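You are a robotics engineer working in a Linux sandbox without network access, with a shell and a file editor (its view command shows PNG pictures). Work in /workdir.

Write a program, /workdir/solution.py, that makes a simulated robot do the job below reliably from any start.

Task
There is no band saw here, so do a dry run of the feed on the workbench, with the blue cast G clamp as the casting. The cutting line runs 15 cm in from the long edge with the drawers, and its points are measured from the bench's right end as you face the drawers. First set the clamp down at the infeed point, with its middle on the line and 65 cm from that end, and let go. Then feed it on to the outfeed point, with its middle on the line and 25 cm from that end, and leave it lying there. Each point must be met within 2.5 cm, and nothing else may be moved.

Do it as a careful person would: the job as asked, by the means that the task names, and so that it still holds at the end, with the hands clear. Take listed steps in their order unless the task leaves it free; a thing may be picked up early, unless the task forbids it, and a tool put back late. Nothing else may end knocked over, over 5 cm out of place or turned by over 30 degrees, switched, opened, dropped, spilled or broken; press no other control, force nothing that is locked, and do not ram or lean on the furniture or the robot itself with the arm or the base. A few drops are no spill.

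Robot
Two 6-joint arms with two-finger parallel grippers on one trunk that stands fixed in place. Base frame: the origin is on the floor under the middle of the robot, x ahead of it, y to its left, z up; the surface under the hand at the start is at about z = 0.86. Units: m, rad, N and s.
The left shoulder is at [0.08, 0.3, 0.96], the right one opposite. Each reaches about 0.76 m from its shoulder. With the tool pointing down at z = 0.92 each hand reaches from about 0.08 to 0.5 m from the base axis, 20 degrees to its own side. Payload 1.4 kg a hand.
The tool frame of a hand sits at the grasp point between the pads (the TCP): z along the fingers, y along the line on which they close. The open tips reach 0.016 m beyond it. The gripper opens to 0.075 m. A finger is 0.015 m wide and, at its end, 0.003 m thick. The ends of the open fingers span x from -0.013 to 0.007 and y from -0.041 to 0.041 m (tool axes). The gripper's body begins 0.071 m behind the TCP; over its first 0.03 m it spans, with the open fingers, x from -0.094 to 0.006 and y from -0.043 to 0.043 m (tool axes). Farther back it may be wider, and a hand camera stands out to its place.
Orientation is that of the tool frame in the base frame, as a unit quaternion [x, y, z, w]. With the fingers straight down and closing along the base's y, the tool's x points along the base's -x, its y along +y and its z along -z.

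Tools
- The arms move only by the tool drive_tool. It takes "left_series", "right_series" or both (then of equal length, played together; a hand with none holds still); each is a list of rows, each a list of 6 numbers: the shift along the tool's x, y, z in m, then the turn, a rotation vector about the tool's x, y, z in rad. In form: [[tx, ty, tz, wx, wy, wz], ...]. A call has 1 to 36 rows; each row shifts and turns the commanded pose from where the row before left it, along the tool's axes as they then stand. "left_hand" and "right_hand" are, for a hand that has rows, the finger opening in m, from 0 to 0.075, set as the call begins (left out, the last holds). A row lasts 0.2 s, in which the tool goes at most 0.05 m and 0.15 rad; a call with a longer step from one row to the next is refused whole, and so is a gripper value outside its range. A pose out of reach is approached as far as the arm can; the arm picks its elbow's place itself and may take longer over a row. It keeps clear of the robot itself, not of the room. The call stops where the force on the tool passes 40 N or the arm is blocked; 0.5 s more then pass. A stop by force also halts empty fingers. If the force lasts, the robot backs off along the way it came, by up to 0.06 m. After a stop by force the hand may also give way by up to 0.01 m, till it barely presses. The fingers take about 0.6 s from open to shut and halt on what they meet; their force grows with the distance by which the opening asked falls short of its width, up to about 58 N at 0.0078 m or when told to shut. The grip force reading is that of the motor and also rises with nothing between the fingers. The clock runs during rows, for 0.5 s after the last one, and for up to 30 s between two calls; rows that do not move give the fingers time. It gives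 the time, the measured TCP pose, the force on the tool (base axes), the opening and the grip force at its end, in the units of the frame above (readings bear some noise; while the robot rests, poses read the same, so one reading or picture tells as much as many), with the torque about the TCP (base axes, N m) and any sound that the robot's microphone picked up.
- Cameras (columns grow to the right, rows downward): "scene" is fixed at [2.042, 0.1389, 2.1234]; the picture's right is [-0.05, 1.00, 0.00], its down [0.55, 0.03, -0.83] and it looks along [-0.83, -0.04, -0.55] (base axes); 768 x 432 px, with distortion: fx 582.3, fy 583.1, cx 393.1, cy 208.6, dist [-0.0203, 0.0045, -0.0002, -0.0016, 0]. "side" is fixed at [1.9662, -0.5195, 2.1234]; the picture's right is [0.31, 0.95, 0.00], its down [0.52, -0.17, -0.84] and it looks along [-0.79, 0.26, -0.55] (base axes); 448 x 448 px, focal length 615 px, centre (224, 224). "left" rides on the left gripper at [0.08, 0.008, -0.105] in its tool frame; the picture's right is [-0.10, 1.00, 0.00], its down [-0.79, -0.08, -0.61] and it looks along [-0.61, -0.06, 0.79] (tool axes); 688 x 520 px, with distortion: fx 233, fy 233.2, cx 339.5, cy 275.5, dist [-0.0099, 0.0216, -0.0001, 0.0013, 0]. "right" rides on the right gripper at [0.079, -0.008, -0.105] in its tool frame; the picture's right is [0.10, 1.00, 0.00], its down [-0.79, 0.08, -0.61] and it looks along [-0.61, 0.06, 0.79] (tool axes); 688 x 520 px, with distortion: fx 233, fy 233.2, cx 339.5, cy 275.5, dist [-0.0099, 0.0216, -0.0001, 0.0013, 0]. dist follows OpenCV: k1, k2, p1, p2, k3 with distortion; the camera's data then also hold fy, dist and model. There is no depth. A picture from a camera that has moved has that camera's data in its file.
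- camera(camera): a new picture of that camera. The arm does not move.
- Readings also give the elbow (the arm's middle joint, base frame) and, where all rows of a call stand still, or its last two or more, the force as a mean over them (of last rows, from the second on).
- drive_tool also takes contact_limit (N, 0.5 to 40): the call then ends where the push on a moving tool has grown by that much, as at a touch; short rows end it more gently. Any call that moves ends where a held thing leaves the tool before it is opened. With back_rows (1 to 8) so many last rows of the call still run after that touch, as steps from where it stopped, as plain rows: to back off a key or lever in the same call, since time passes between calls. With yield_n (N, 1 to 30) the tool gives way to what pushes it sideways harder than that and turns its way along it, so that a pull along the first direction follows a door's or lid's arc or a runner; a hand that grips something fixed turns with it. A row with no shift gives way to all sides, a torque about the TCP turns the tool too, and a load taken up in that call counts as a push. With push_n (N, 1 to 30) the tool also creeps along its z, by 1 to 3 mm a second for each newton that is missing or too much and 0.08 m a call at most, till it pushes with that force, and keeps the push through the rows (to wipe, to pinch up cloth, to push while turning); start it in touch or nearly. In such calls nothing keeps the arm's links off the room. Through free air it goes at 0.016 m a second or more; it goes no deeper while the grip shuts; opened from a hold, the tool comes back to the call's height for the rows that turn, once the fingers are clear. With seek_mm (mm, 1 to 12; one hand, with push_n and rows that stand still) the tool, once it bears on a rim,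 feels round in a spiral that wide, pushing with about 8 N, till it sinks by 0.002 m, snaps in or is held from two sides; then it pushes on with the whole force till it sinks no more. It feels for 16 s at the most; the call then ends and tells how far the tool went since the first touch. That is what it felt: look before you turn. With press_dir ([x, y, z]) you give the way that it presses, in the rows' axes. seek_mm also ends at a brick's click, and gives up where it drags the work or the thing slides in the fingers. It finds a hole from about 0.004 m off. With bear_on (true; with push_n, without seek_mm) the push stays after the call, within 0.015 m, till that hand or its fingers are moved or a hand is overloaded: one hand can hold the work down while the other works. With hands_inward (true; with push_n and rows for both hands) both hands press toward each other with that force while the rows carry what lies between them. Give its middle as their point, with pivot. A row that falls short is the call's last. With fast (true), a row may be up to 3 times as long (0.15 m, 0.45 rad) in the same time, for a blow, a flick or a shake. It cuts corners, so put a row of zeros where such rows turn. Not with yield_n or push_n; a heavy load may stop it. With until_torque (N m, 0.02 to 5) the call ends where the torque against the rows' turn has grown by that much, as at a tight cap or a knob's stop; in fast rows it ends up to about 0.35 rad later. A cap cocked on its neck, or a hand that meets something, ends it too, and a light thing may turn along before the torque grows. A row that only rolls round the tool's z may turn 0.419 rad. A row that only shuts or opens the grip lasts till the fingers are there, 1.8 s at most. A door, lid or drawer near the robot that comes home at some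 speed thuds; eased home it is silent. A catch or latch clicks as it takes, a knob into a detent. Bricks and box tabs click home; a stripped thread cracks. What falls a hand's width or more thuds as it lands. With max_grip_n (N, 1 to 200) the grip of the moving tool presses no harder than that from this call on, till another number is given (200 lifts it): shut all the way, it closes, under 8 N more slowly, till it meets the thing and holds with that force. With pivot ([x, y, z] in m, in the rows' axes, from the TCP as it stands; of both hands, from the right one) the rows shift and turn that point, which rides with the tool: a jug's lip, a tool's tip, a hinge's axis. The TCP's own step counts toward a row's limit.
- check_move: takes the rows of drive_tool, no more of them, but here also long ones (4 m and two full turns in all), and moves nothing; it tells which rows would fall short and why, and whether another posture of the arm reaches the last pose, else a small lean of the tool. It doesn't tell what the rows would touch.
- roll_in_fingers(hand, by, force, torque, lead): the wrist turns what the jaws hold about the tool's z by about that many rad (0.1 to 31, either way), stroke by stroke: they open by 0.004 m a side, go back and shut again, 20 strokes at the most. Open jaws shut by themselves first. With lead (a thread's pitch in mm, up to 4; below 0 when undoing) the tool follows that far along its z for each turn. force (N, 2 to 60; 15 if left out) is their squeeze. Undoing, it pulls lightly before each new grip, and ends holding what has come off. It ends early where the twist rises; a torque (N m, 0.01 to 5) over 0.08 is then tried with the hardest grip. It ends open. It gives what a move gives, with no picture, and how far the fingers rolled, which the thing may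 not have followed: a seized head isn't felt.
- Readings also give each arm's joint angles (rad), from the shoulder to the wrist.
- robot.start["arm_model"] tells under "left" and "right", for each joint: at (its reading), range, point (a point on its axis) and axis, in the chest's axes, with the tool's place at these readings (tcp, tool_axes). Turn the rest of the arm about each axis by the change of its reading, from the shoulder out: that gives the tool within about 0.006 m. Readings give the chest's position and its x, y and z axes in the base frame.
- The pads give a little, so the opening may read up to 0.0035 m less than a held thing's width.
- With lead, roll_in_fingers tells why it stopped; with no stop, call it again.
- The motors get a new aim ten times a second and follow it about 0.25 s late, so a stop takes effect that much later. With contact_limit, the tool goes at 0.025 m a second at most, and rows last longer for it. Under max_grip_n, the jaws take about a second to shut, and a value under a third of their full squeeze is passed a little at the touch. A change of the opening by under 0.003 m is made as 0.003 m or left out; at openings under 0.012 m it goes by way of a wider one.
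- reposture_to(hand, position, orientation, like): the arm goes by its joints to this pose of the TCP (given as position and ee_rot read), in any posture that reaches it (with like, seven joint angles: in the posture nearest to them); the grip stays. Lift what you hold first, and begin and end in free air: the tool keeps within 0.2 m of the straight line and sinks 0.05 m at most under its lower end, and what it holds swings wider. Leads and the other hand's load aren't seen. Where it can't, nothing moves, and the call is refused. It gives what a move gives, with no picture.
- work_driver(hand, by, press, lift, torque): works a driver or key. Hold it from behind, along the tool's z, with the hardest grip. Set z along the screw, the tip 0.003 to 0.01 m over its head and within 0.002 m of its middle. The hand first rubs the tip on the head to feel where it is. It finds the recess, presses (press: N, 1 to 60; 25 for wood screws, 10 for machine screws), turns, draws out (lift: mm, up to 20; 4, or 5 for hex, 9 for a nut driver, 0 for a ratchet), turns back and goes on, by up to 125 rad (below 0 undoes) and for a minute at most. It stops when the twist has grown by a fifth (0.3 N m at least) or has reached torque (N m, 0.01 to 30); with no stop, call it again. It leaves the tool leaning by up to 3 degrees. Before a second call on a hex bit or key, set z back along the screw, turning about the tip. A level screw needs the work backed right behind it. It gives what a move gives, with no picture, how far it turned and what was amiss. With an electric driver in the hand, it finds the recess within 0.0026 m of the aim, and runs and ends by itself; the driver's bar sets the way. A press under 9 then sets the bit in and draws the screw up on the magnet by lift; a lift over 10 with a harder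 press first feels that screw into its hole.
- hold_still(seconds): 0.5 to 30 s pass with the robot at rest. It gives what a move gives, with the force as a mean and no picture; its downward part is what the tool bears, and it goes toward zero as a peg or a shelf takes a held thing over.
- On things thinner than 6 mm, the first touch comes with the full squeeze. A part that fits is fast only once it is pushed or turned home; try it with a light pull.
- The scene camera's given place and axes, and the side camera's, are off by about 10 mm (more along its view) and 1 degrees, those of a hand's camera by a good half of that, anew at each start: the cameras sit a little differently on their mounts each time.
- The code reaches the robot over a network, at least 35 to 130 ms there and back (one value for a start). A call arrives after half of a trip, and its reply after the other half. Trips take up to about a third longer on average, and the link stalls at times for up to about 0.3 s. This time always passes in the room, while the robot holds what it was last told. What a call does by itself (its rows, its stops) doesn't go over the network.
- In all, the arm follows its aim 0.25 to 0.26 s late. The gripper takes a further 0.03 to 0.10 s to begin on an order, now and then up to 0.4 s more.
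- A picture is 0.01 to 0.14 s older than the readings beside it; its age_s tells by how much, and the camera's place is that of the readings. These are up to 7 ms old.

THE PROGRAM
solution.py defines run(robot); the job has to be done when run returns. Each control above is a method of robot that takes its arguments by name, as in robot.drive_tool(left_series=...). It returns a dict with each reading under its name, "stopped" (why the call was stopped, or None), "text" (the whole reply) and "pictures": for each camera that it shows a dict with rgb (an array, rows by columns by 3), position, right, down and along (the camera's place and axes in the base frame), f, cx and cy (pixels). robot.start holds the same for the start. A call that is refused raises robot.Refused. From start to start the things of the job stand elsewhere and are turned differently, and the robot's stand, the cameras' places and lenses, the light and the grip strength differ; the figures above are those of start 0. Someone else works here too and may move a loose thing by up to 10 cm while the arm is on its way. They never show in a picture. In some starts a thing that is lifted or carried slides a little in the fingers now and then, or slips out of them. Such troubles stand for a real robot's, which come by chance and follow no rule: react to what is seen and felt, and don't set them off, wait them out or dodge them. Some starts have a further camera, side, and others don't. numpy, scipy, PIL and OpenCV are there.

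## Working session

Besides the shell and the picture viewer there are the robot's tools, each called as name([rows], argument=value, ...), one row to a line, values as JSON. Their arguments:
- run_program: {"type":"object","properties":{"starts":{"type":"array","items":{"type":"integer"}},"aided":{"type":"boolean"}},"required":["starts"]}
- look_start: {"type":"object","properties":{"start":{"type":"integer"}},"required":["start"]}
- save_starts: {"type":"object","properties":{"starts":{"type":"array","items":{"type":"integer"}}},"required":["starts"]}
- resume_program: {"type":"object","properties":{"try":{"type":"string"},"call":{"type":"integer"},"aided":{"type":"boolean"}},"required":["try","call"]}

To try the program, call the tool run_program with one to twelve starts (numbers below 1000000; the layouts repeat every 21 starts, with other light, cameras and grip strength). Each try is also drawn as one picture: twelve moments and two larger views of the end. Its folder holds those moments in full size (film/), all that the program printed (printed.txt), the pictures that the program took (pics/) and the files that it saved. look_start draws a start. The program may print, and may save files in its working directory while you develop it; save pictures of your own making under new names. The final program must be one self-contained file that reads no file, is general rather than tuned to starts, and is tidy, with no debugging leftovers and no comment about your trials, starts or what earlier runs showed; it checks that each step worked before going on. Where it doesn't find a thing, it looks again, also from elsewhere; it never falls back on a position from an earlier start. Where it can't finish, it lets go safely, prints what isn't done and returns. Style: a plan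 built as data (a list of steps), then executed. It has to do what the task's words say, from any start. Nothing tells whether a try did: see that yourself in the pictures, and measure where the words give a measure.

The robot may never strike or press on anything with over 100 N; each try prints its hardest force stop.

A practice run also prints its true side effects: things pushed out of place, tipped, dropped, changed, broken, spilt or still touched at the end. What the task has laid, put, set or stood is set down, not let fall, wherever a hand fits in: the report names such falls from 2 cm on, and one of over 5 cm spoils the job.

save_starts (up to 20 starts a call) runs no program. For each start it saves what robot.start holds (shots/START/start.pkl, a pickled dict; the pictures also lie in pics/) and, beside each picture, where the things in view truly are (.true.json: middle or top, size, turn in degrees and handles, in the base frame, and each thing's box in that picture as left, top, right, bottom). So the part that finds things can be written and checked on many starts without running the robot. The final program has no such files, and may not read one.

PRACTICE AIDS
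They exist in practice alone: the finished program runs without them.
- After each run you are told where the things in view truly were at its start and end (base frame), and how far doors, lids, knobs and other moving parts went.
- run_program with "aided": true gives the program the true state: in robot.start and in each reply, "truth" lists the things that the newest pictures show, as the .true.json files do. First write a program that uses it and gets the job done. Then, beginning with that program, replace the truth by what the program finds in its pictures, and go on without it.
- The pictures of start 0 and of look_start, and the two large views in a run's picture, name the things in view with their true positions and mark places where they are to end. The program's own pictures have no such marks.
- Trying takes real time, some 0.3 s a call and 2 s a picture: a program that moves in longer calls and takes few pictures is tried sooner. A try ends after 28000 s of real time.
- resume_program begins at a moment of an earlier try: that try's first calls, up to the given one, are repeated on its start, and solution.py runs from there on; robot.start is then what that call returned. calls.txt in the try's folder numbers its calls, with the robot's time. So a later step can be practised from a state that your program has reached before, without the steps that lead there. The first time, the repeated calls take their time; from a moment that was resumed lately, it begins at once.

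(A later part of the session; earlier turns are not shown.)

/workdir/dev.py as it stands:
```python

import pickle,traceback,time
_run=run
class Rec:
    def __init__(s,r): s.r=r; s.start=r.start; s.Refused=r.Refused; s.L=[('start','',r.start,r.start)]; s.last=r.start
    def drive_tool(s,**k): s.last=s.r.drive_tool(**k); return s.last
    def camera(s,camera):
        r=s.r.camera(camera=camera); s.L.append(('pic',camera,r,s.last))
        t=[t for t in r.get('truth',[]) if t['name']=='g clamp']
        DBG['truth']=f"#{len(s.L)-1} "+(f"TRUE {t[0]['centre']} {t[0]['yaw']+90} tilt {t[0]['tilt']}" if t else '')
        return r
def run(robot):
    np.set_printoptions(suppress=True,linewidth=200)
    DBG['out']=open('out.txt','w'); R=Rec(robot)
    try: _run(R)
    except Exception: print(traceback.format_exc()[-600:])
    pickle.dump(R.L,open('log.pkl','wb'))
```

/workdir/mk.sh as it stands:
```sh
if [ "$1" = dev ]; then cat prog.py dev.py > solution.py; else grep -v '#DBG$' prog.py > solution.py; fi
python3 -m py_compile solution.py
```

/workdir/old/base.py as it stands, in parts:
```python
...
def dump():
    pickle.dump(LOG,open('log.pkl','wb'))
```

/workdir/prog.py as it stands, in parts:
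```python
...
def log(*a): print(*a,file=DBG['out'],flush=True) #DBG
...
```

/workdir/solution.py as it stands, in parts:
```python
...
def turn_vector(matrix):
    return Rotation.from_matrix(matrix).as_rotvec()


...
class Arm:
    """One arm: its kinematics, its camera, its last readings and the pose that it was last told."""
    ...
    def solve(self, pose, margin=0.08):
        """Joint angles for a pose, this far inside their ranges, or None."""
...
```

```bash
cd /workdir && grep -B3 -A3 'left the tool' runs/010_start119/out.txt | cut -c1-140 | tail -24; ls runs/013_start200 runs/013_start200/pics runs/013_start200/film | head -70; head -12 runs/013_start200/calls.txt | cut -c1-150
```

```text
l 2 aim [0.491 0.007 0.877] err [ 2. -0.  4.] F [-0.5, 0.6, 1.5] w 0.0104 t 62.7 
l 3 aim [0.493 0.006 0.926] err [-10.   8. -20.] F [-6.9, 5.4, -7.3] w 0.0104 t 63.9 
l 1 aim [0.487 0.006 0.926] err [ -9.   9. -28.] F [12.3, -8.3, -2.5] w 0.0104 t 64.7 
l 13 aim [0.487 0.227 0.926] err [   0. -143.   -5.] F [1.0, 0.0, -0.4] w 0.0 t 66.7 stopped in row 5 (left hand): the held thing left the t
l 1 aim [0.487 0.083 0.921] err [-0.  0.  0.] F [0.1, -0.3, 0.8] w 0.0 t 67.5 
l 2 aim [0.487 0.083 0.921] err [-0. -1.  0.] F [-0.9, 0.5, -0.1] w 0.042 t 68.7 
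l 2 aim [0.487 0.083 0.945] err [-1.  1. -2.] F [-0.9, 0.1, -1.9] w 0.042 t 69.8 
--
MISS [ 0. -0. -0.]
l 1 aim [0.47  0.042 0.873] err [ 1. -0.  8.] F [0.2, 0.6, 1.6] w 0.0224 t 84.3 
l 2 aim [0.47  0.042 0.873] err [ 2. -1.  8.] F [0.7, -0.4, 1.9] w 0.0104 t 85.7 
l 3 aim [0.472 0.042 0.925] err [-4.  3. -4.] F [-0.2, -0.6, 0.2] w 0.0 t 87.8 stopped in row 3 (left hand): the held thing left the tool; t
l 1 aim [0.468 0.044 0.921] err [0. 0. 0.] F [-0.2, -0.5, -0.1] w 0.0 t 88.3 stopped in row 1 (left hand): the held thing left the tool; the
l 2 aim [0.468 0.044 0.921] err [0. 0. 0.] F [0.1, 0.2, 0.1] w 0.0416 t 89.8 
l 2 aim [0.468 0.044 0.945] err [-1.  1.  1.] F [-5.2, 3.1, -3.2] w 0.0416 t 90.8 
l 9 aim [0.387 0.02  1.09 ] err [ 1. -1. -4.] F [3.5, -5.7, 4.3] w 0.0 t 93.4 
runs/013_start200:
calls.txt
film
film.png
pics
printed.txt
solution.py

runs/013_start200/film:
00_0s.png
01_0s.png
02_7s.png
03_7s.png
04_7s.png
05_21s.png
06_21s.png
07_26s.png
08_26s.png
09_26s.png
10_29s.png
11_29s.png

runs/013_start200/pics:
000_left.json
000_left.png
000_right.json
000_right.png
000_scene.json
000_scene.png
000_side.json
000_side.png
006_left.json
006_left.png
010_right.json
010_right.png
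014_right.json
014_right.png
1 1.6 s drive_tool
2 2.9 s drive_tool
3 7.0 s drive_tool
4 11.6 s drive_tool
5 11.6 s camera
6 21.1 s drive_tool
7 24.7 s drive_tool
8 24.7 s camera
9 26.4 s drive_tool
10 27.1 s drive_tool
11 27.2 s camera
12 28.6 s drive_tool
```

```bash
cd /workdir && cp solution.py old/final_run013.py && sh mk.sh dev && cat >> solution.py <<'E'
_sw=Arm.swing
def swing(self,pose,**o):
    if self.solve(self.aim,margin=-0.1) is None:
        log('NOSOLVE',self.aim.position,turn_vector(self.aim.rotation),self.robot.last[self.side+'_joint angles'],self.range.T); pickle.dump((self.aim.position,self.aim.rotation,self.robot.last),open('nosolve.pkl','wb'))
    return _sw(self,pose,**o)
Arm.swing=swing
E
```

```text
(no output)
```

run_program(starts=[200], aided=true)

```text
start 200: the program ran to its end; ended at 180 s after 121 calls; force stops 0; side effects: none; picture: runs/014_start200/film.png
truly, at the start (base frame, m): g clamp middle [0.59, -0.07, 0.873], turned -90.0 degrees; middle bench drawer middle [0.566, 0.37, 0.73], slid to 0.0 (shut 0.0, open 0.33); open stain tin middle [0.7, -0.34, 0.918], turned -90.0 degrees; right bench drawer middle [0.566, -0.09, 0.73], slid to 0.0 (shut 0.0, open 0.33); short perch rail middle [0.685, 0.46, 0.879], turned -89.0 degrees; red brush middle [0.8, 0.23, 0.865], turned -86.0 degrees; stain cup middle [0.71, 0.03, 0.896], turned -90.0 degrees; stirring stick middle [0.805, -0.155, 0.862], turned 0.0 degrees
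truly, at the end (base frame, m): g clamp middle [0.51, -0.18, 0.873], turned -90.0 degrees; middle bench drawer middle [0.566, 0.37, 0.73], slid to 0.0 (shut 0.0, open 0.33); short perch rail middle [0.685, 0.46, 0.879], turned -89.0 degrees
truly, parts that move: middle bench drawer slides from 0 (shut) to 330 (open) mm: 0 at the start, 0 to 0 on the way, 0 at the end; right bench drawer slides from 0 (shut) to 330 (open) mm: 0 at the start, 0 to 0 on the way, 0 at the end
Done: find the bench and the clamp.
Looking again, as a move was stopped in row 5 (left hand): the held thing left the tool; the commanded pose is now the measured one.
Looking again, as a move was stopped in row 6 (left hand): the held thing left the tool; the commanded pose is now the measured one.
The clamp lies 3 mm from the point.
Done: set the clamp down at the infeed point and let go.
The clamp lies 1 mm from the point.
Done: feed the clamp on to the outfeed point.
Done: take the hands clear.
```

```bash
cd /workdir && cut -c1-230 runs/014_start200/out.txt | head -24
```

```text
l 4 aim [0.399 0.303 0.967] err [ 0.  1. -6.] F [0.0, -0.5, -2.8] w 0.0749 t 1.5 
r 4 aim [ 0.398 -0.303  0.965] err [-1. -0. -4.] F [0.0, -0.3, -2.9] w 0.0749 t 2.9 
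r 8 aim [ 0.28 -0.52  1.  ] err [ 2.  2. -1.] F [4.4, -4.6, 3.3] w 0.0749 t 6.9 
l 20 aim [0.384 0.    1.09 ] err [  1.   2. -10.] F [-0.6, 1.4, -3.1] w 0.0 t 11.5 
REG left [175, 274, 361, 250, 163, 19] 52.9 31.7 [ 1.  1. -6.] [0.2 1.5 6.1] True
LOC [0.001] [0.229 0.362 0.013] 0.1 bench [ 0.358 -0.451  0.86 ] -0.0 #1 TRUE [0.59, -0.07, 0.873] 0.0 tilt 0
LEG ('right', 1, 10, 20) 3600 [0.15  0.451 0.014]
l 17 aim [0.28 0.48 1.  ] err [ 5.  1. -2.] F [-0.9, -2.3, -1.3] w 0.0 t 20.4 
r 15 aim [ 0.56  -0.089  0.945] err [-3. -5.  2.] F [1.8, 1.6, 1.7] w 0.0419 t 23.9 
SEE [0.165, 0.001] [ 6. 16.  2.] [ 1.5  5.  -4.9] #2 TRUE [0.59, -0.07, 0.873] 0.0 tilt 0
r 4 aim [ 0.569 -0.065  0.918] err [-2. -1.  3.] F [-14.0, -9.0, -3.8] w 0.0419 t 25.6 
r 1 aim [ 0.568 -0.069  0.917] err [-2.  0. -6.] F [7.7, 4.1, 1.5] w 0.0419 t 26.4 
SEE [0.005] [-3.  2.  1.] [ 1.8  4.9 -4.4] #3 TRUE [0.59, -0.07, 0.873] 0.0 tilt 0
r 2 aim [ 0.565 -0.07   0.897] err [-2. -1. -8.] F [7.2, 4.6, 1.1] w 0.0419 t 27.9 
SEE [0.004] [-0. -0. -1.] [ 2.1  4.5 -4.3] #4 TRUE [0.59, -0.07, 0.873] 0.0 tilt 0
MISS [-0.  1.  1.]
r 1 aim [ 0.567 -0.069  0.893] err [-2. -0. -4.] F [3.4, 0.9, -0.2] w 0.0221 t 29.3 
r 2 aim [ 0.567 -0.069  0.893] err [-3. -1. -5.] F [-3.2, -2.2, 0.5] w 0.0106 t 30.4 
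r 3 aim [ 0.564 -0.07   0.934] err [-12.  -4. -20.] F [-14.3, -7.5, -8.0] w 0.0106 t 31.6 
r 5 aim [ 0.485 -0.07   0.934] err [-14.  -3. -28.] F [10.8, 5.8, -3.5] w 0.0106 t 33.1 
r 5 aim [0.485 0.019 0.931] err [-12.  -3. -19.] F [-9.7, -10.5, -8.0] w 0.0106 t 34.7 
r 2 aim [0.485 0.019 0.886] err [-5. -3.  4.] F [4.3, 4.5, 3.7] w 0.0106 t 37.0 
HELD [0.003] [ 3.  4. -3.] #5 TRUE [0.507, 0.016, 0.874] -1.0 tilt 2
r 1 aim [0.489 0.023 0.886] err [-9. -6.  3.] F [-9.3, -7.5, -1.3] w 0.0106 t 38.1 
```

```bash
cd /workdir && wc -l prog.py && cat prog.py
```

```text
729 prog.py
"""Dry run of a band saw feed on the workbench, with the blue G clamp as the casting.

The bench frame has its origin at the top's right corner on the drawers' side; x runs in from
that edge and y along it. A raised hand camera sees the edges, the plank seams and the clamp
in one picture, which places the clamp on the bench whatever the arm's readings are off by.
The hand then finds the clamp again from close by, takes it by its screw and moves it by the
distance that is missing. Units are m and rad, and degrees for the hand's attitudes.
"""
import contextlib
import copy
import itertools

import cv2
import numpy as np
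from scipy import ndimage
from scipy.optimize import least_squares
from scipy.spatial.transform import Rotation

INFEED, OUTFEED = np.array([0.15, 0.65]), np.array([0.15, 0.25])
CLOSE_ENOUGH, TOO_FAR = 0.012, 0.02  # Both leave room for errors of sight within the 25 mm allowed.
LIFT = 0.045  # As told to the arm, whose soft joints sag under the clamp.

PLAN = [
    ("find the bench and the clamp", "prepare", {}),
    ("set the clamp down at the infeed point and let go", "bring", {"goal": INFEED, "lift": LIFT}),
    ("feed the clamp on to the outfeed point", "bring", {"goal": OUTFEED, "lift": 0.0, "start": INFEED}),
    ("take the hands clear", "withdraw", {}),
]

TOP, PLANK, PLANKS = 0.86, 0.154, 5
OPEN, HALF_OPEN, ON_SCREW = 0.042, 0.022, (0.006, 0.014)
HOVER = 0.06
ATTEMPTS = 10
HANDING_OVER = 300  # The strain of a grasp that a change of hands is worth.
UNSEEN, SEEN = 0.05, 0.015  # The doubt of the bench's place.
CLOSE_DOUBT = (0.02, 0.02, 0.012, 0.08, 0.08, 0.2)  # Of the clamp's place and turn, in a close look.

# The clamp's frame has its origin in its middle; x points to its back and y to the tommy bar.
LYING = 0.0135
SCREW = np.array([-0.022, 0.005, 0.0])

# Hand, position in the bench frame and attitude from which the bench is looked over.
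VIEWPOINTS = [
    ("left", (0.025, 0.45, 0.23), (-148, 34, -4)),
    ("right", (0.02, 0.30, 0.22), (138, 39, -15)),
    ("left", (0.015, 0.40, 0.20), (-157, 37, 0)),
    ("right", (0.06, 0.14, 0.19), (90, 22, -22)),
]
PARKING = {"left": ((0.28, 0.48, 1.0), (-20, 10, 5)), "right": ((0.28, -0.52, 1.0), (20, 10, -5))}

# The outer and inner edge of a finger as its camera sees them, from the pad's face, in the tool frame.
FINGER_EDGES = ([(0.003, 0.005, 0.017), (0.0056, 0.0055, 0.002), (0.0076, 0.007, -0.014), (0.0126, 0.013, -0.042)],
                [(-0.003, 0, 0.016), (-0.014, 0, 0.004), (-0.024, 0, -0.014), (-0.034, 0, -0.032)])
FINGER_ROOT = [(0.018, 0.022, -0.065), (-0.045, 0, -0.065)]
GRIPPER_BODY = np.array(list(itertools.product((-0.03, 0.01), (-0.065, 0.065), (-0.066, -0.12))))


class Trouble(Exception):
    """Something did not go as it should."""


# ---------------------------------------------------------------- geometry

def unit(vectors):
    return vectors / np.linalg.norm(vectors, axis=-1, keepdims=True)


def turn(vector):
    return cv2.Rodrigues(np.array(vector, float))[0]


def turn_vector(matrix):
    return Rotation.from_matrix(matrix).as_rotvec()


def about_z(angle):
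    return turn([0, 0, angle])


def attitude(yaw, lean_x, lean_y):
    """A tool that points down, turned by yaw, with its tips leant towards x and y."""
    return turn(np.radians([lean_y, -lean_x, 0])) @ about_z(np.radians(yaw)) @ np.diag([-1.0, 1, -1])


class Pose:
    def __init__(self, position, rotation=np.eye(3)):
        self.position, self.rotation = np.array(position, float), rotation

    def __mul__(self, other):
        return Pose(self.position + self.rotation @ other.position, self.rotation @ other.rotation)

    def inverse(self):
        return Pose(-self.position @ self.rotation, self.rotation.T)

    def moved(self, shift, spin=(0, 0, 0)):
        return Pose(self.position + shift, turn(spin) @ self.rotation)

    def raised(self, height):
        return self.moved((0, 0, height))

    def way_to(self, other):
        """The shift and the spin that lead to another pose."""
        return other.position - self.position, turn_vector(other.rotation @ self.rotation.T)

    def yaw(self):
        return np.arctan2(-self.rotation[0, 1], self.rotation[1, 1])

    def distance(self, point):
        """How far this is from a point, seen from above."""
        return np.linalg.norm(self.position[:2] - point[:2])


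class View:
    """A picture, the pose of its camera in some frame, and the pixels that the gripper hides."""

    def __init__(self, picture):
        self.rgb = picture["rgb"].astype(np.float32)
        self.hidden = np.zeros(self.rgb.shape[:2], np.uint8)
        axes = np.transpose([picture[key] for key in ("right", "down", "along")])
        self.camera = Pose(picture["position"], Rotation.from_matrix(axes).as_matrix())
        self.dist = np.array(picture.get("dist", np.zeros(5)), float)
        self.focus = picture["f"], picture.get("fy", picture["f"])
        self.centre = picture["cx"], picture["cy"]

    def taken_from(self, camera):
        view = copy.copy(self)
        view.camera = camera
        return view

    def inside(self, frame):
        """The same view, told in the frame that has this pose."""
        return self.taken_from(frame.inverse() * self.camera)

    def pixels(self, points):
        x, y, z = np.moveaxis((points - self.camera.position) @ self.camera.rotation, -1, 0)
        x, y = (c / np.maximum(z, np.hypot(x, y) / 2.5 + 1e-9) for c in (x, y))
        k1, k2, p1, p2, k3 = self.dist
        r = x * x + y * y
        gain = 1 + r * (k1 + r * (k2 + r * k3))
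        bent = x * gain + 2 * p1 * x * y + p2 * (r + 2 * x * x), y * gain + 2 * p2 * x * y + p1 * (r + 2 * y * y)
        return np.stack(bent, -1) * self.focus + self.centre

    def sample(self, image, points):
        """The values of an image where these points lie in it, or those at its border."""
        u, v = np.moveaxis(self.pixels(points), -1, 0)
        return ndimage.map_coordinates(image, [v, u], order=1, mode="nearest")

    def sees(self, points):
        free = np.pad(1.0 - self.hidden[2:-2, 2:-2], 2)
        return self.sample(free, points) > 0.99

    def hull(self, mask, points):
        """Fill in the outline of a convex body."""
        corners = np.round(16 * self.pixels(points.reshape(-1, 3))).astype(np.int32)
        cv2.fillConvexPoly(mask, cv2.convexHull(corners), 1, shift=4)


def level_grid(xs, ys, z=0.0):
    return np.stack(np.meshgrid(xs, ys, [z], indexing="ij"), -1)[:, :, 0]


# ---------------------------------------------------------------- seeing the gripper

def mount_error(view, opening):
    """How far a hand's camera sits from its given place, by the outline of the open fingers (tool frame)."""
    red, green, blue = cv2.split(np.log(cv2.GaussianBlur(view.rgb, (0, 0), 0.7) + 10))
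    points, outward = [], []
    for side in (-1, 1):
        for edge, way in zip(FINGER_EDGES, (side, -side)):
            for ends in zip(edge, edge[1:]):
                points += list((np.linspace(*ends, 5, endpoint=False) + (0, opening / 2, 0)) * (1, side, 1))
                outward += [(0, 0.0008 * way, 0)] * 5
    best = np.zeros(3)
    for span in (np.linspace(-0.012, 0.012, 13), np.linspace(-0.002, 0.002, 9)):
        shifts = best + np.array(list(itertools.product(span, span, 1.7 * span))) @ view.camera.rotation.T
        outline = np.array(points) - shifts[:, None]
        warmer, lighter = (view.sample(image, outline + outward) - view.sample(image, outline - outward)
                           for image in (red - blue, green))
        contrast = np.tanh(warmer / 0.25) + np.tanh(np.maximum(lighter, -0.3 * lighter) / 0.4)
        best = shifts[contrast.mean(1).argmax()]
    return best


def gripper_mask(view, opening):
    """The pixels that the gripper covers in a view that is told in the tool frame."""
    mask = np.zeros_like(view.hidden)
    finger = np.concatenate([*FINGER_EDGES, FINGER_ROOT]) + (0, opening / 2, 0)
    for part in (finger, finger * (1, -1, 1), GRIPPER_BODY):
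        view.hull(mask, part)
    return cv2.dilate(mask, np.ones((5, 5)))


# ---------------------------------------------------------------- seeing the bench

def line_marks(view, length):
    """Weighted rays to where a 'seam', an 'edge' along the bench or an 'end' across it shows."""
    cell = 0.002
    grid = level_grid(np.arange(-0.2, PLANK * PLANKS + 0.03, cell), np.arange(-0.2, length, cell))
    above = np.stack([view.sample(channel, grid) for channel in cv2.split(np.log(view.rgb + 10))], -1)
    seen = ndimage.minimum_filter(view.sees(grid), 9, mode="constant")

    # For its brightness, the wood has a warmer colour than the floor, in the sun as in the shade.
    warmth = ndimage.gaussian_filter(above[..., 0] - above[..., 2] - 0.1 * above.mean(2), 3)
    middle = seen & (np.abs(grid[..., :2] - (0.2, 0.45)) < (0.12, 0.38)).all(2)
    wood = np.clip((warmth - np.median(warmth[middle] if middle.any() else warmth) + 0.13) / 0.08, 0, 1)

    marks = {}
    for kind, axis in (("seam", 0), ("edge", 0), ("end", 1)):
        image = ndimage.gaussian_filter(above, (4, 0.7, 0) if axis else (0.7, 4, 0))
        if kind == "seam":
            level, trust = -image.mean(2), 1
            strength = (level - np.maximum(np.roll(level, 3, axis), np.roll(level, -3, axis))) / 0.12
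        else:
            level, step = (np.linalg.norm(np.roll(image, n, axis) - np.roll(image, -n, axis), axis=2) for n in (1, 4))
            strength = np.minimum(level, step) / 0.4
            trust = np.maximum(np.roll(wood, -7, axis) - np.roll(wood, 7, axis), 0.15)
        before, after = np.roll(level, 1, axis), np.roll(level, -1, axis)
        found = seen & (level > before) & (level >= after) & (strength > 0.25)
        points = grid[found]
        points[:, axis] += 0.5 * cell * (before - after)[found] / (before + after - 2 * level)[found]
        marks[kind] = unit(points - view.camera.position), (np.minimum(strength, 1) * trust)[found]
    return marks


def line_profile(marks, spin, step):
    """How much the marks crowd at each angle from the vertical, seen along the bench."""
    rays = marks[0] @ turn(spin).T
    bins = ((np.arctan2(rays[:, 0], -rays[:, 2]) + np.pi) / step).astype(int)
    counts = np.bincount(bins, marks[1], int(2 * np.pi / step) + 2).astype(float)
    return np.maximum(ndimage.gaussian_filter1d(counts, 1) - ndimage.uniform_filter1d(counts, 15), 0)


def plank_direction(marks, reach, pixel):
    """The turn of the camera that lines the seams and the long edges up with the y axis."""
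    lengthwise = [np.concatenate(pair) for pair in zip(marks["seam"], marks["edge"])]

    def sharpness(spin, step):
        profile = line_profile(lengthwise, spin, step)
        return np.sqrt(np.sort(profile[profile == ndimage.maximum_filter1d(profile, 15)])[-5:]).sum()

    best = np.zeros(3)
    for offsets, step in ((np.linspace(-reach, reach, 41), pixel), (np.linspace(-reach, reach, 17) / 8, pixel / 2)):
        best = max((best + (a, 0, b) for a in offsets for b in offsets), key=lambda spin: sharpness(spin, step))
    return best


def register(view, tool, doubt):
    """Where a tool truly is, by the bench's edges and seams in its camera's view, or None.

    The view and the tool's pose as read are told in the bench frame as far as that is known.
    """
    marks, pixel = line_marks(view, 0.9), 1 / view.focus[0]
    lever = view.camera.position - tool.position
    spin = plank_direction(marks, 3 * doubt[3], pixel)

    def camera(change):
        return tool.position + change[:3] + turn(change[3:]) @ lever

    def on_top(change, rays):
        place, rays = camera(change), rays @ turn(change[3:]).T
        return place - rays * place[2] / np.minimum(rays[:, 2:], -0.01)

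    def misses(change, rays, point, direction):
        return rays @ turn(change[3:]).T @ unit(np.cross(point - camera(change), direction)) / pixel

    def residuals(change, lines):
        return np.concatenate([change / doubt] + [0.35 * weights * misses(change, rays, *line)
                                                  for rays, weights, line in lines])

    # Across the bench, the edge and the seams form a comb; only the edge tells one plank from the next.
    comb = [("seam" if k else "edge", k * PLANK) for k in range(PLANKS)]
    pitch, dx, dz = np.meshgrid(np.arange(-3, 3, 0.04) * doubt[4], np.arange(-3 * doubt[0], 3 * doubt[0], 0.001),
                                np.linspace(-2, 2, 5) * doubt[2], indexing="ij")
    x, _, z = turn(spin) @ lever
    x, z = tool.position[0] + x + pitch * z + dx, tool.position[2] + z - pitch * x + dz
    score = -0.15 * ((pitch / doubt[4])**2 + (dx / doubt[0])**2 + (dz / doubt[2])**2)
    for kind, offset in comb:
        profile = np.sqrt(ndimage.maximum_filter1d(line_profile(marks[kind], spin, pixel / 2), 3))
        bins = ((np.arctan2(offset - x, z) + pitch + np.pi) / (pixel / 2)).astype(int)
        score += profile[bins] * (3 if kind == "edge" else 1)
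    best = np.unravel_index(score.argmax(), score.shape)
    change = np.r_[dx[best], 0, dz[best], turn_vector(turn([0, pitch[best], 0]) @ turn(spin))]

    # Along it, the end is the strongest line across the first planks at which the wood ceases.
    rays, weights = marks["end"]
    x, y, _ = on_top(change, rays).T
    weights = weights * ((x > 0) & (x < 3 * PLANK))
    slopes, places = np.arange(-0.06, 0.06, 0.004), np.arange(-1, 1, 0.01) * (0.02 + 3 * doubt[1])
    along = (np.abs(y - slope * (x - PLANK) - places[:, None]) < 0.003 for slope in slopes)
    place, on_end = max((line for rows in along for line in zip(places, rows)), key=lambda line: line[1] @ weights)
    V=np.array([(np.abs(y - slope * (x - PLANK) - places[:, None]) < 0.003)@weights for slope in slopes]).max(0); DBG['end']=round(float(V.max())),round(float(V[np.abs(places-place)>0.015].max())) #DBG
    change[1] -= place
    end = rays[on_end], weights[on_end], ((0, 0, 0), (1, 0, 0))

    # All lines together then give the pose, from the marks within a few pixels of them.
    for gate in (2.5, 1.5, 1.2):
        lines = [end]
        for kind, offset in comb:
            (rays, weights), line = marks[kind], ((offset, 0, 0), (0, 1, 0))
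            near = (np.abs(misses(change, rays, *line)) < gate) & (on_top(change, rays)[:, 1] > 0)
            lines.append((rays[near], weights[near], line))
        change = least_squares(residuals, change, x_scale=0.01, args=(lines,)).x
    DBG['n']=[int(w.sum()) for _,w,_ in lines]; DBG['score']=score[best]; DBG['second']=score[np.abs(dx-dx[best])>0.04].max(initial=0); DBG['groups']=[on_top(change,g[0]) for g in lines]; DBG['change']=change #DBG
    if min(weights.sum() for _, weights, _ in lines[:4]) < 40 or np.abs(change / doubt).max() > 4:
        return None
    return tool.moved(change[:3], change[3:])


# ---------------------------------------------------------------- seeing the clamp

def clamp_parts():
    """The blue parts of the clamp as rows of cross sections: the ribbed bow, the boss and the anvil."""
< truncated lines 315-454 >
...      view = View(self.robot.camera(camera=self.side)["pictures"][self.side])
        view.camera = view.camera.moved(self.pose.rotation @ self.mount)
        view.hidden = gripper_mask(view.inside(self.pose), self.opening)
        return view

    def forward(self, angles):
        """The tool's pose at these joint angles, and its Jacobian."""
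        link, points, axes = Pose((0, 0, 0)), [], []
        for point, axis, angle in zip(self.points, self.axes, angles - self.home):
            points.append(link.position + link.rotation @ point)
            axes.append(link.rotation @ axis)
            rotation = link.rotation @ turn(axis * angle)
            link = Pose(points[-1] - rotation @ point, rotation)
        pose = link * self.tool
        return pose, np.c_[np.cross(axes, pose.position - points), 0.2 * np.array(axes)].T

    def solve(self, pose, margin=0.08):
        """Joint angles for a pose, this far inside their ranges, or None."""
        angles = self.home
        for _ in range(25):
            now, jacobian = self.forward(angles)
            shift, spin = now.way_to(pose)
            miss = np.r_[shift, 0.2 * spin]
            if np.linalg.norm(miss) < 3e-4:
                return angles
            step = jacobian.T @ np.linalg.solve(jacobian @ jacobian.T + 1e-4 * np.eye(6), miss)
            angles = np.clip(angles + step / max(1, np.abs(step).max() / 0.4),
                             self.range[:, 0] + margin, self.range[:, 1] - margin)
        return None

    def play(self, poses, grip=None, feeling=False):
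        """Drive through the poses. A stop is trouble, unless the hand is feeling its way."""
        options = {"contact_limit": 18} if feeling else {}
        if grip is not None:
            options[self.side + "_hand"] = grip
        for first in range(0, len(poses), 36):
            path = [self.aim] + poses[first:first + 36]
            rows = [np.concatenate(np.array(a.way_to(b)) @ a.rotation).tolist() for a, b in zip(path, path[1:])]
            try:
                reply = self.robot.drive_tool(**{self.side + "_series": rows}, **options)
            except self.robot.Refused as refusal:
                raise Trouble(f"a move was refused: {refusal}")
            self.note(reply)
            stop = reply["stopped"] or ("out of reach" if "out of reach" in reply["text"] else None)
            self.aim = self.pose if stop else path[-1]
            log(self.side[0],len(rows),'aim',path[-1].position.round(3),'err',((self.pose.position-path[-1].position)*1000).round(0),'F',reply[self.side+'_contact_force'],'w',self.opening,'t',reply['time'],stop or '') #DBG
            if stop and not feeling:
                raise Trouble(f"a move was {stop}")
            if stop:
                return

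    def line(self, pose, pace=0.025, **options):
        shift, spin = self.aim.way_to(pose)
        count = int(max(np.linalg.norm(shift) / pace, np.linalg.norm(spin) / (4 * pace))) + 1
        self.play([self.aim.moved(shift * t, spin * t) for t in np.arange(1, count + 1) / count], **options)

    def swing(self, pose, **options):
        """Go to a pose by turning the joints evenly, which stays within their ranges."""
        start, end = self.solve(self.aim, margin=-0.1), self.solve(pose)
        if start is None or end is None:
            raise Trouble(f"the {self.side} hand has no way there")
        for count in itertools.count(int(np.abs(end - start).max() / 0.14) + 1):
            path = [self.aim] + [self.forward(angles)[0] for angles in np.linspace(start, end, count + 1)[1:]]
            if all((np.linalg.norm(a.way_to(b), axis=1) < (0.045, 0.14)).all() for a, b in zip(path, path[1:])):
                return self.play(path[1:], **options)

    def reach(self, pose, rounds, **options):
        """Go to a pose, aiming past it by as much as the soft joints leave the tool behind."""
        for _ in range(rounds):
            if np.linalg.norm(pose.position - self.pose.position) > 0.003:
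                self.line(pose.moved(np.clip(self.aim.position - self.pose.position, -0.02, 0.02)), 0.012, **options)

    def grip(self, opening):
        self.play([self.aim] * 2, grip=opening, feeling=True)

    def holds_screw(self):
        return ON_SCREW[0] < self.opening < ON_SCREW[1]


class Grasp:
    """A hold across the clamp's screw, pitched along it and rolled round it to reach farther."""

    def __init__(self, arm, way, pitch, roll):
        self.arm, self.rotation = arm, attitude(90 * way, roll, pitch * way)
        self.name = arm.side, way, pitch, roll #DBG
        self.strain = pitch**2 + 3 * roll**2

    def pose(self, clamp, opening=OPEN):
        """Where the tool has the screw between its fingers, and the lower tip just clears the bench."""
        rotation = about_z(clamp.yaw()) @ self.rotation
        local = clamp.rotation.T @ rotation
        tips = np.array([(x, y * (opening / 2 + 0.003), 0.016) for x in (-0.01, 0.005) for y in (-1, 1)])
        centred = SCREW + 0.003 * local[:, 0]
        too_low = 0.001 - LYING - centred[2] - np.min(tips @ local[2])
        return Pose((clamp * Pose(centred + local[:, 2] * too_low / local[2, 2])).position, rotation)

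    def reaches(self, clamp):
        """Whether the arm can hold the clamp there and lift it, with some reach to spare."""
        pose = self.pose(clamp)
        pose = pose.moved(0.02 * unit((pose.position - self.arm.points[0]) * (1, 1, 0)))
        return all(self.arm.solve(pose.raised(height), (0.08,) * 5 + (0.25,)) is not None for height in (HOVER, 0))


def lying_at(point, yaw):
    return Pose((*point[:2], LYING), about_z(yaw))


# ---------------------------------------------------------------- the job

class Job:
    def __init__(self, robot):
        self.robot = robot
        self.arms = {side: Arm(robot, side) for side in ("left", "right")}
        self.unparked = list(self.arms.values())
        self.grasps = sorted((Grasp(*choice) for choice in itertools.product(
            self.arms.values(), (-1, 1), range(-10, 31, 5), range(-40, 41, 5))), key=lambda grasp: grasp.strain)
        # Until the bench is seen, it is sought with its edge under the hands and the two points either side.
        self.bench = Pose((self.arms["left"].pose.position[0] - 0.04, -(INFEED[1] + OUTFEED[1]) / 2, TOP))
        self.bench_doubt = UNSEEN
        self.clamp = None

    def prepare(self):
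        """Lift the hands, take the bench's direction from the fixed cameras and find the clamp."""
        for arm in self.arms.values():
            arm.line(arm.aim.raised(0.08))
        views = [View(picture).inside(self.bench) for name, picture in self.robot.start["pictures"].items()
                 if name not in self.arms]
        yaw = np.mean([plank_direction(line_marks(view, 1.6), 0.15, 1 / view.focus[0])[2] for view in views])
        self.bench.rotation = about_z(-yaw)
        self.locate()

    def withdraw(self, but=None):
        for arm in self.unparked:
            if arm is not but:
                position, angles = PARKING[arm.side]
                arm.swing(Pose(position, attitude(*angles)))
        self.unparked = [but] if but else []

    def locate(self):
        """Find where the clamp lies on the bench, from one viewpoint after another."""
        in_use = [arm.side for arm in self.unparked]
        for side, position, angles in 2 * sorted(VIEWPOINTS, key=lambda viewpoint: viewpoint[0] not in in_use):
            arm, viewpoint = self.arms[side], self.bench * Pose(position, attitude(*angles))
            if arm.solve(viewpoint) is None:
                continue
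            self.withdraw(but=arm)
            try:
                arm.swing(viewpoint, grip=0.0)
            except Trouble as trouble:
                print(f"Looking from elsewhere, as {trouble}.")
                continue
            view, read = arm.look().inside(self.bench), self.bench.inverse() * arm.pose
            true = register(view, read, np.array([self.bench_doubt] * 2 + [0.007] + [0.055] * 3))
            log('REG',side,DBG['n'],round(DBG['score'],1),round(DBG['second'],1),(DBG['change'][:3]*1000).round(0),np.degrees(DBG['change'][3:]).round(1),true is not None) #DBG
            self.bench_doubt = UNSEEN if true is None else SEEN
            if true is None:
                continue
            self.bench = self.bench * Pose((read.position - true.position) * (1, 1, 0))
            clamp = find_clamp(view.taken_from(true * read.inverse() * view.camera), lying_at((0.22, 0.45), 0),
                               (0.25, 0.45), (0.02, 0.02, 0.001, 0.01, 0.01, 0.2))
            log('LOC',DBG['shares'],DBG['pose'].position.round(3),round(np.degrees(DBG['pose'].yaw()),1),'bench',self.bench.position.round(3),round(np.degrees(self.bench.yaw()),1),truth()) #DBG
            if clamp is not None:
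                self.clamp = lying_at(clamp.position, clamp.yaw())
                return
        raise Trouble("the clamp or the bench's corner is not to be seen")

    def leg(self, clamp, point):
        """The easiest grasp that takes the clamp onto the line and along it to a point, and its route."""
        on_line = lying_at((point[0], clamp.position[1]), clamp.yaw())
        ends = [lying_at(point, yaw) for yaw in (np.pi * round(clamp.yaw() / np.pi), clamp.yaw())]
        for grasp in self.grasps:
            if grasp.reaches(self.bench * clamp) and grasp.reaches(self.bench * on_line):
                for end in ends:
                    if grasp.reaches(self.bench * end):
                        return grasp.strain, grasp, [on_line, end]
        return np.inf, None, []

    def next_leg(self, goal):
        """Straight to the goal, or to the line before the robot's chest, where the other hand can take over."""
        strain, grasp, route = self.leg(self.clamp, goal)
        between = goal[0], self.bench.inverse().position[1]
        if strain > HANDING_OVER and self.clamp.distance(between) > 0.03:
            first = self.leg(self.clamp, between)
            if first[1] and max(first[0], self.leg(first[2][-1], goal)[0]) + HANDING_OVER < strain:
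                _, grasp, route = first
        if grasp is None:
            raise Trouble("the clamp lies out of reach")
        log('LEG',grasp.name,strain,route[-1].position.round(3)) #DBG
        return grasp, route

    def take(self, grasp):
        """Close a hand on the screw. Returns the clamp's pose as that hand's readings have it."""
        arm, seen = grasp.arm, self.bench * self.clamp
        self.withdraw(but=arm)
        arm.swing(grasp.pose(seen).raised(HOVER), grip=OPEN)
        for allowed, height, rounds in ((0.04, 0.03, 2), (0.012, 0, 1), (0.012, 0, 1)):
            before, seen = seen, find_clamp(arm.look(), seen, (0.12, 0.12), CLOSE_DOUBT)
            log('SEE',DBG['shares'],((DBG['pose'].position-before.position)*1000).round(0),np.degrees(turn_vector(DBG['pose'].rotation)).round(1),truth()) #DBG
            if seen is None or seen.distance(before.position) > allowed:
                raise Trouble("the clamp is not where it was")
            arm.reach(grasp.pose(seen).raised(height), rounds, feeling=height == 0)
        log('MISS',((grasp.pose(seen).position - arm.pose.position)*1000).round(0)) #DBG
        if np.linalg.norm(grasp.pose(seen).position - arm.pose.position) > 0.01:
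            raise Trouble("the fingers did not get round the screw")
        arm.line(arm.aim.moved(grasp.pose(seen).way_to(grasp.pose(seen, HALF_OPEN))[0]), grip=HALF_OPEN, feeling=True)
        arm.grip(0.0)
        if not arm.holds_screw():
            raise Trouble("the fingers did not close on the screw")
        return seen

    def carry(self, arm, seen, route, lift):
        """Move the held clamp along a route and leave it resting on the bench at its end."""
        hold = seen.inverse() * Pose(arm.pose.position, arm.aim.rotation)
        start = self.bench * self.clamp
        route = [seen.moved(*start.way_to(self.bench * place)) for place in route]
        end = route[-1] = route[-1].raised(min(0, TOP + LYING - seen.position[2]))
        try:
            for place in [seen] * (lift > 0) + route:
                arm.line((place * hold).raised(lift), 0.018)
        finally:
            if lift and arm.holds_screw():
                arm.line(arm.aim.raised((end * hold).position[2] - arm.aim.position[2]), feeling=True)
        if not arm.holds_screw():
            raise Trouble("the clamp slipped out of the fingers")
        held = find_clamp(arm.look(), arm.pose * hold.inverse(), (0.05, 0.05), CLOSE_DOUBT)
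        log('HELD',DBG['shares'],((end.position-DBG['pose'].position)*1000).round(0),truth()) #DBG
        if held is not None:
            place = arm.pose.position + end.position - held.position
            for _ in range(3):
                if arm.pose.distance(place) > 0.004:
                    arm.line(arm.aim.moved((place - arm.pose.position) * (1, 1, 0)), 0.01)

    def let_go(self, arm):
        """Ease off, so that the hand does not spring away, then open the fingers and rise."""
        if arm.opening < HALF_OPEN + 0.01:
            arm.line(Pose(arm.pose.position, arm.aim.rotation), feeling=True)
            arm.grip(OPEN)
        arm.line(arm.aim.raised(max(0, TOP + 0.025 + HOVER - arm.pose.position[2])), 0.015)

    def bring(self, goal, lift, start=None):
        """Bring the clamp to a point, beginning at another if one is given, and see that it lies there."""
        for _ in range(ATTEMPTS):
            if start is not None and self.clamp.distance(start) > TOO_FAR:
                print("The clamp was moved off its starting point; putting it back.")
                self.bring(start, LIFT)
            grasp, route = self.next_leg(goal)
            set_down = False
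            try:
                seen = self.take(grasp)
                start = None
                self.carry(grasp.arm, seen, route, lift)
                set_down = True
            except Trouble as trouble:
                print(f"Looking again, as {trouble}.")
            finally:
                self.let_go(grasp.arm)
            self.locate()
            if set_down and self.clamp.distance(goal) < CLOSE_ENOUGH:
                break
        print(f"The clamp lies {1000 * self.clamp.distance(goal):.0f} mm from the point.")
        if self.clamp.distance(goal) > TOO_FAR:
            raise Trouble("the clamp could not be brought nearer")


def run(robot):
    job = Job(robot)
    for number, (name, action, arguments) in enumerate(PLAN):
        try:
            getattr(job, action)(**arguments)
        except Trouble as trouble:
            print(f"Stopped, as {trouble}. Not done: " + "; ".join(step[0] for step in PLAN[number:]) + ".")
            with contextlib.suppress(Trouble):
                job.withdraw()
            return
        print(f"Done: {name}.")
DBG={} #DBG
def log(*a): print(*a,file=DBG['out'],flush=True) #DBG
def truth(): return DBG.get('truth','') #DBG
```

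```bash
cd /workdir && cat mk.sh dev.py; ls runs/013_start200 runs/013_start200/pics; cat runs/013_start200/calls.txt; cat runs/013_start200/printed.txt
```

```text
if [ "$1" = dev ]; then cat prog.py dev.py > solution.py; else grep -v '#DBG$' prog.py > solution.py; fi
python3 -m py_compile solution.py

import pickle,traceback,time
_run=run
class Rec:
    def __init__(s,r): s.r=r; s.start=r.start; s.Refused=r.Refused; s.L=[('start','',r.start,r.start)]; s.last=r.start
    def drive_tool(s,**k): s.last=s.r.drive_tool(**k); return s.last
    def camera(s,camera):
        r=s.r.camera(camera=camera); s.L.append(('pic',camera,r,s.last))
        t=[t for t in r.get('truth',[]) if t['name']=='g clamp']
        DBG['truth']=f"#{len(s.L)-1} "+(f"TRUE {t[0]['centre']} {t[0]['yaw']+90} tilt {t[0]['tilt']}" if t else '')
        return r
def run(robot):
    np.set_printoptions(suppress=True,linewidth=200)
    DBG['out']=open('out.txt','w'); R=Rec(robot)
    try: _run(R)
    except Exception: print(traceback.format_exc()[-600:])
    pickle.dump(R.L,open('log.pkl','wb'))
runs/013_start200:
calls.txt
film
film.png
pics
printed.txt
solution.py

runs/013_start200/pics:
000_left.json
000_left.png
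000_right.json
000_right.png
000_scene.json
000_scene.png
000_side.json
000_side.png
006_left.json
006_left.png
010_right.json
010_right.png
014_right.json
014_right.png
1 1.6 s drive_tool
2 2.9 s drive_tool
3 7.0 s drive_tool
4 11.6 s drive_tool
5 11.6 s camera
6 21.1 s drive_tool
7 24.7 s drive_tool
8 24.7 s camera
9 26.4 s drive_tool
10 27.1 s drive_tool
11 27.2 s camera
12 28.6 s drive_tool
Done: find the bench and the clamp.
Looking again, as the clamp is not where it was.
Looking from elsewhere, as the right hand has no way there.
Looking from elsewhere, as the right hand has no way there.
Stopped, as the right hand has no way there. Not done: set the clamp down at the infeed point and let go; feed the clamp on to the outfeed point; take the hands clear.
```

```bash
cd /workdir && sed -n 310,460p prog.py; cat runs/013_start200/pics/014_right.json
```

```text
def clamp_parts():
    """The blue parts of the clamp as rows of cross sections: the ribbed bow, the boss and the anvil."""
    bend = np.linspace(0, np.pi / 2, 7)
    arc = np.c_[np.sin(bend), np.cos(bend)]
    normals = np.r_[[arc[0]] * 5, arc, [arc[-1]] * 9, arc[::-1] * (1, -1), [-arc[0]] * 5]
    near, far = (0.0105, 0.0095), (0.0105, -0.058)
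    path = 0.028 * normals + np.r_[np.linspace((SCREW[0], near[1]), near, 6), [near] * 5, np.linspace(near, far, 11),
                                   [far] * 5, np.linspace(far, (-0.0195, far[1]), 6)]
    section = [*itertools.product((-0.011, 0.011), (-0.0045, 0.0045)), (0, -0.013), (0, 0.013)]
    parts = [np.array([[(*(point + out * normal), up) for out, up in section] for point, normal in zip(path, normals)])]
    for radius, ends in ((0.0125, (0.027, 0.0495)), (0.0113, (-0.083, -0.073))):
        ring = [(SCREW[0] + radius * np.cos(t), radius * np.sin(t)) for t in np.arange(16) * np.pi / 8]
        parts.append(np.array([[(x, y, z) for x, z in ring] for y in np.linspace(*ends, 3)]))
    return parts


CLAMP_PARTS = clamp_parts()
CLAMP_POINTS = np.concatenate([part.reshape(-1, 3) for part in CLAMP_PARTS])
# Boxes round the screw and the tommy bar, whose steel may mirror the blue of the sky.
CLAMP_STEEL = [np.array(list(itertools.product(*sides))) + (SCREW[0], 0, 0) for sides in (
    ((-0.009, 0.009), (-0.025, 0.11), (-0.009, 0.009)), ((-0.045, 0.045), (0.082, 0.11), (-0.012, 0.012)))]


def silhouette(view):
    """The clamp's blue parts in a view that is told in the clamp's frame."""
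    mask = np.zeros_like(view.hidden)
    for part in CLAMP_PARTS:
        for pair in zip(part, part[1:]):
            view.hull(mask, np.array(pair))
    return mask


def depth_in(mask):
    return cv2.distanceTransform(mask.astype(np.uint8), cv2.DIST_L2, 5)


def paint(view, near):
    """+1 where a view shows blue paint, -1 where it shows wood, else 0. The wood near a point sets the white."""
    red, _, blue = cv2.split(cv2.GaussianBlur(view.rgb, (0, 0), 0.8))
    span = np.linspace(-0.15, 0.15, 40)
    grid = level_grid(span, span) + near
    ratios = view.sample((blue + 5) / (red + 5), grid)[view.sees(grid)]
    if ratios.size:
        blue *= 0.66 / np.percentile(ratios, 25)
    tint = (blue - red) / (blue + red + 40)
    return ((tint > 0.13).astype(np.float32) - (tint < -0.05)) * (1 - view.hidden)


def best_match(colours, shape):
    """How well a shape matches the paint at best, and at which column and row."""
    halo = cv2.dilate(shape, np.ones((11, 11))) - cv2.dilate(shape, np.ones((3, 3)))
    pattern = shape / max(shape.sum(), 1) - 0.5 * halo / max(halo.sum(), 1)
    _, score, _, place = cv2.minMaxLoc(cv2.matchTemplate(colours, pattern.astype(np.float32), cv2.TM_CCORR))
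    return score, np.array(place)


def search_clamp(view, colours, plane, reach):
    """The rough pose of the clamp, if its middle lies in a plane and within reach of its origin."""
    cell, half = 0.003, 36
    grid = level_grid(*(np.arange(-r - half * cell, r + half * cell, cell) for r in reach))
    view = view.inside(plane)
    above = view.sample(colours, grid) * view.sees(grid)
    overhead = View({"rgb": np.zeros((2 * half + 1, 2 * half + 1, 3)), "position": (0, 0, 3), "right": (0, 1, 0),
                     "down": (1, 0, 0), "along": (0, 0, -1), "f": 3 / cell, "cx": half, "cy": half})
    matches = []
    for yaw in np.radians(np.arange(-180, 180, 6)):
        score, (j, i) = best_match(above, silhouette(overhead.inside(Pose((0, 0, 0), about_z(yaw)))))
        matches.append((score, Pose(grid[i + half, j + half], about_z(yaw))))
    return plane * max(matches, key=lambda match: match[0])[1]


def fit_clamp(view, colours, guess, doubt):
    """Lay the clamp's outline on that of the paint. Returns how badly it fits, and the pose."""
    field = cv2.GaussianBlur(depth_in(colours < 0) - depth_in(colours > 0), (0, 0), 1)

    def local(change):
        return view.inside(guess.moved(change[:3], change[3:]))

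    def misses(view, points):
        blur = 1 + 0.0007 * view.focus[0] / np.linalg.norm(points - view.camera.position, axis=1)
        return np.arcsinh(view.sample(field, points) / blur)

    slack = 40
    _, place = best_match(np.pad(colours, slack), silhouette(view.inside(guess)))
    depth = (view.camera.inverse() * guess).position[2]
    change = np.r_[view.camera.rotation[:, :2] @ (place - slack) * depth / view.focus[0], 0, 0, 0]
    for _ in range(5):
        now = local(change)
        rim = CLAMP_POINTS[now.sees(CLAMP_POINTS) & (now.sample(depth_in(silhouette(now)), CLAMP_POINTS) < 1.3)]
        change = least_squares(lambda c: np.r_[c / doubt, 0.8 * misses(local(c), rim)], change,
                               x_scale=[0.001] * 3 + [0.01] * 3, max_nfev=15).x

    shape, ignored = silhouette(local(change)), view.hidden.copy()
    for box in CLAMP_STEEL:
        local(change).hull(ignored, box)
    inside, blue = (depth_in(shape) > 1.5) & (ignored == 0), (colours > 0) & (ignored == 0)
    _, patches = cv2.connectedComponents(blue.astype(np.uint8))
    stray = blue & np.isin(patches, patches[inside]) & (depth_in(shape == 0) > 2.5)
    painted = np.sum(blue & inside)
    DBG['last']=rim,painted/max(inside.sum(),1) #DBG
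    if len(rim) < 40 or painted <= inside.sum() / 2:
        return np.inf, guess
    return (stray.sum() + np.sum(colours[inside] < 0)) / painted, guess.moved(change[:3], change[3:])


def find_clamp(view, guess, reach, doubt):
    """The clamp's pose in a view, or None. It is sought at the guess first, then round about."""
    colours = paint(view, guess.position)
    planes = (Pose(guess.position, turn(tilt * doubt[3] * view.camera.rotation[:, 0])) for tilt in (0, 1.5, -1.5))
    fits = []
    for start in itertools.chain([guess], (search_clamp(view, colours, plane, reach) for plane in planes)):
        fits.append(fit_clamp(view, colours, start, np.array(doubt)))
        DBG.setdefault('all',{})[len(fits)-1]=DBG['last'] #DBG
        if fits[-1][0] < 0.02:
            break
    misfit, pose = min(fits, key=lambda fit: fit[0])
    DBG['shares']=[round(float(f[0]),3) for f in fits]; DBG['pose']=pose; DBG['colours']=colours; DBG['rim'],DBG['painted']=DBG['all'][int(np.argmin(DBG['shares']))] #DBG
    return pose if misfit < 0.05 else None


# ---------------------------------------------------------------- moving

class Arm:
    """One arm: its kinematics, its camera, its last readings and the pose that it was last told."""

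    def __init__(self, robot, side):
        self.robot, self.side = robot, side
        model, chest = robot.start["arm_model"][side], np.array(robot.start["chest position"])
        free = [i for i, (low, high) in enumerate(model["range"]) if high > low]
        self.home, self.range, points, axes = (np.array(model[key])[free] for key in ("at", "range", "point", "axis"))
        self.points, self.axes = points + chest, unit(axes)
        self.tool = Pose(model["tcp"] + chest, Rotation.from_matrix(np.transpose(model["tool_axes"])).as_matrix())
        self.note(robot.start)
        self.aim = self.pose
        self.mount = mount_error(View(robot.start["pictures"][side]).inside(self.pose), self.opening)

    def note(self, reply):
        self.pose = Pose(reply[self.side + "_position"], Rotation.from_quat(reply[self.side + "_ee_rot"]).as_matrix())
        self.opening = reply[self.side + "_grip_width"]

    def look(self):
        view = View(self.robot.camera(camera=self.side)["pictures"][self.side])
        view.camera = view.camera.moved(self.pose.rotation @ self.mount)
        view.hidden = gripper_mask(view.inside(self.pose), self.opening)
        return view

    def forward(self, angles):
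        """The tool's pose at these joint angles, and its Jacobian."""
        link, points, axes = Pose((0, 0, 0)), [], []
        for point, axis, angle in zip(self.points, self.axes, angles - self.home):
{"position": [0.5339, -0.1614, 0.9959], "right": [-0.9397, 0.0104, -0.3418], "down": [-0.2367, 0.7016, 0.6721], "along": [0.2468, 0.7125, -0.6569], "f": 233.0, "cx": 339.5, "cy": 275.5, "fy": 233.2, "dist": [-0.0099, 0.0216, -0.0001, 0.0013, 0], "model": "radial", "age_s": 0.117}
```

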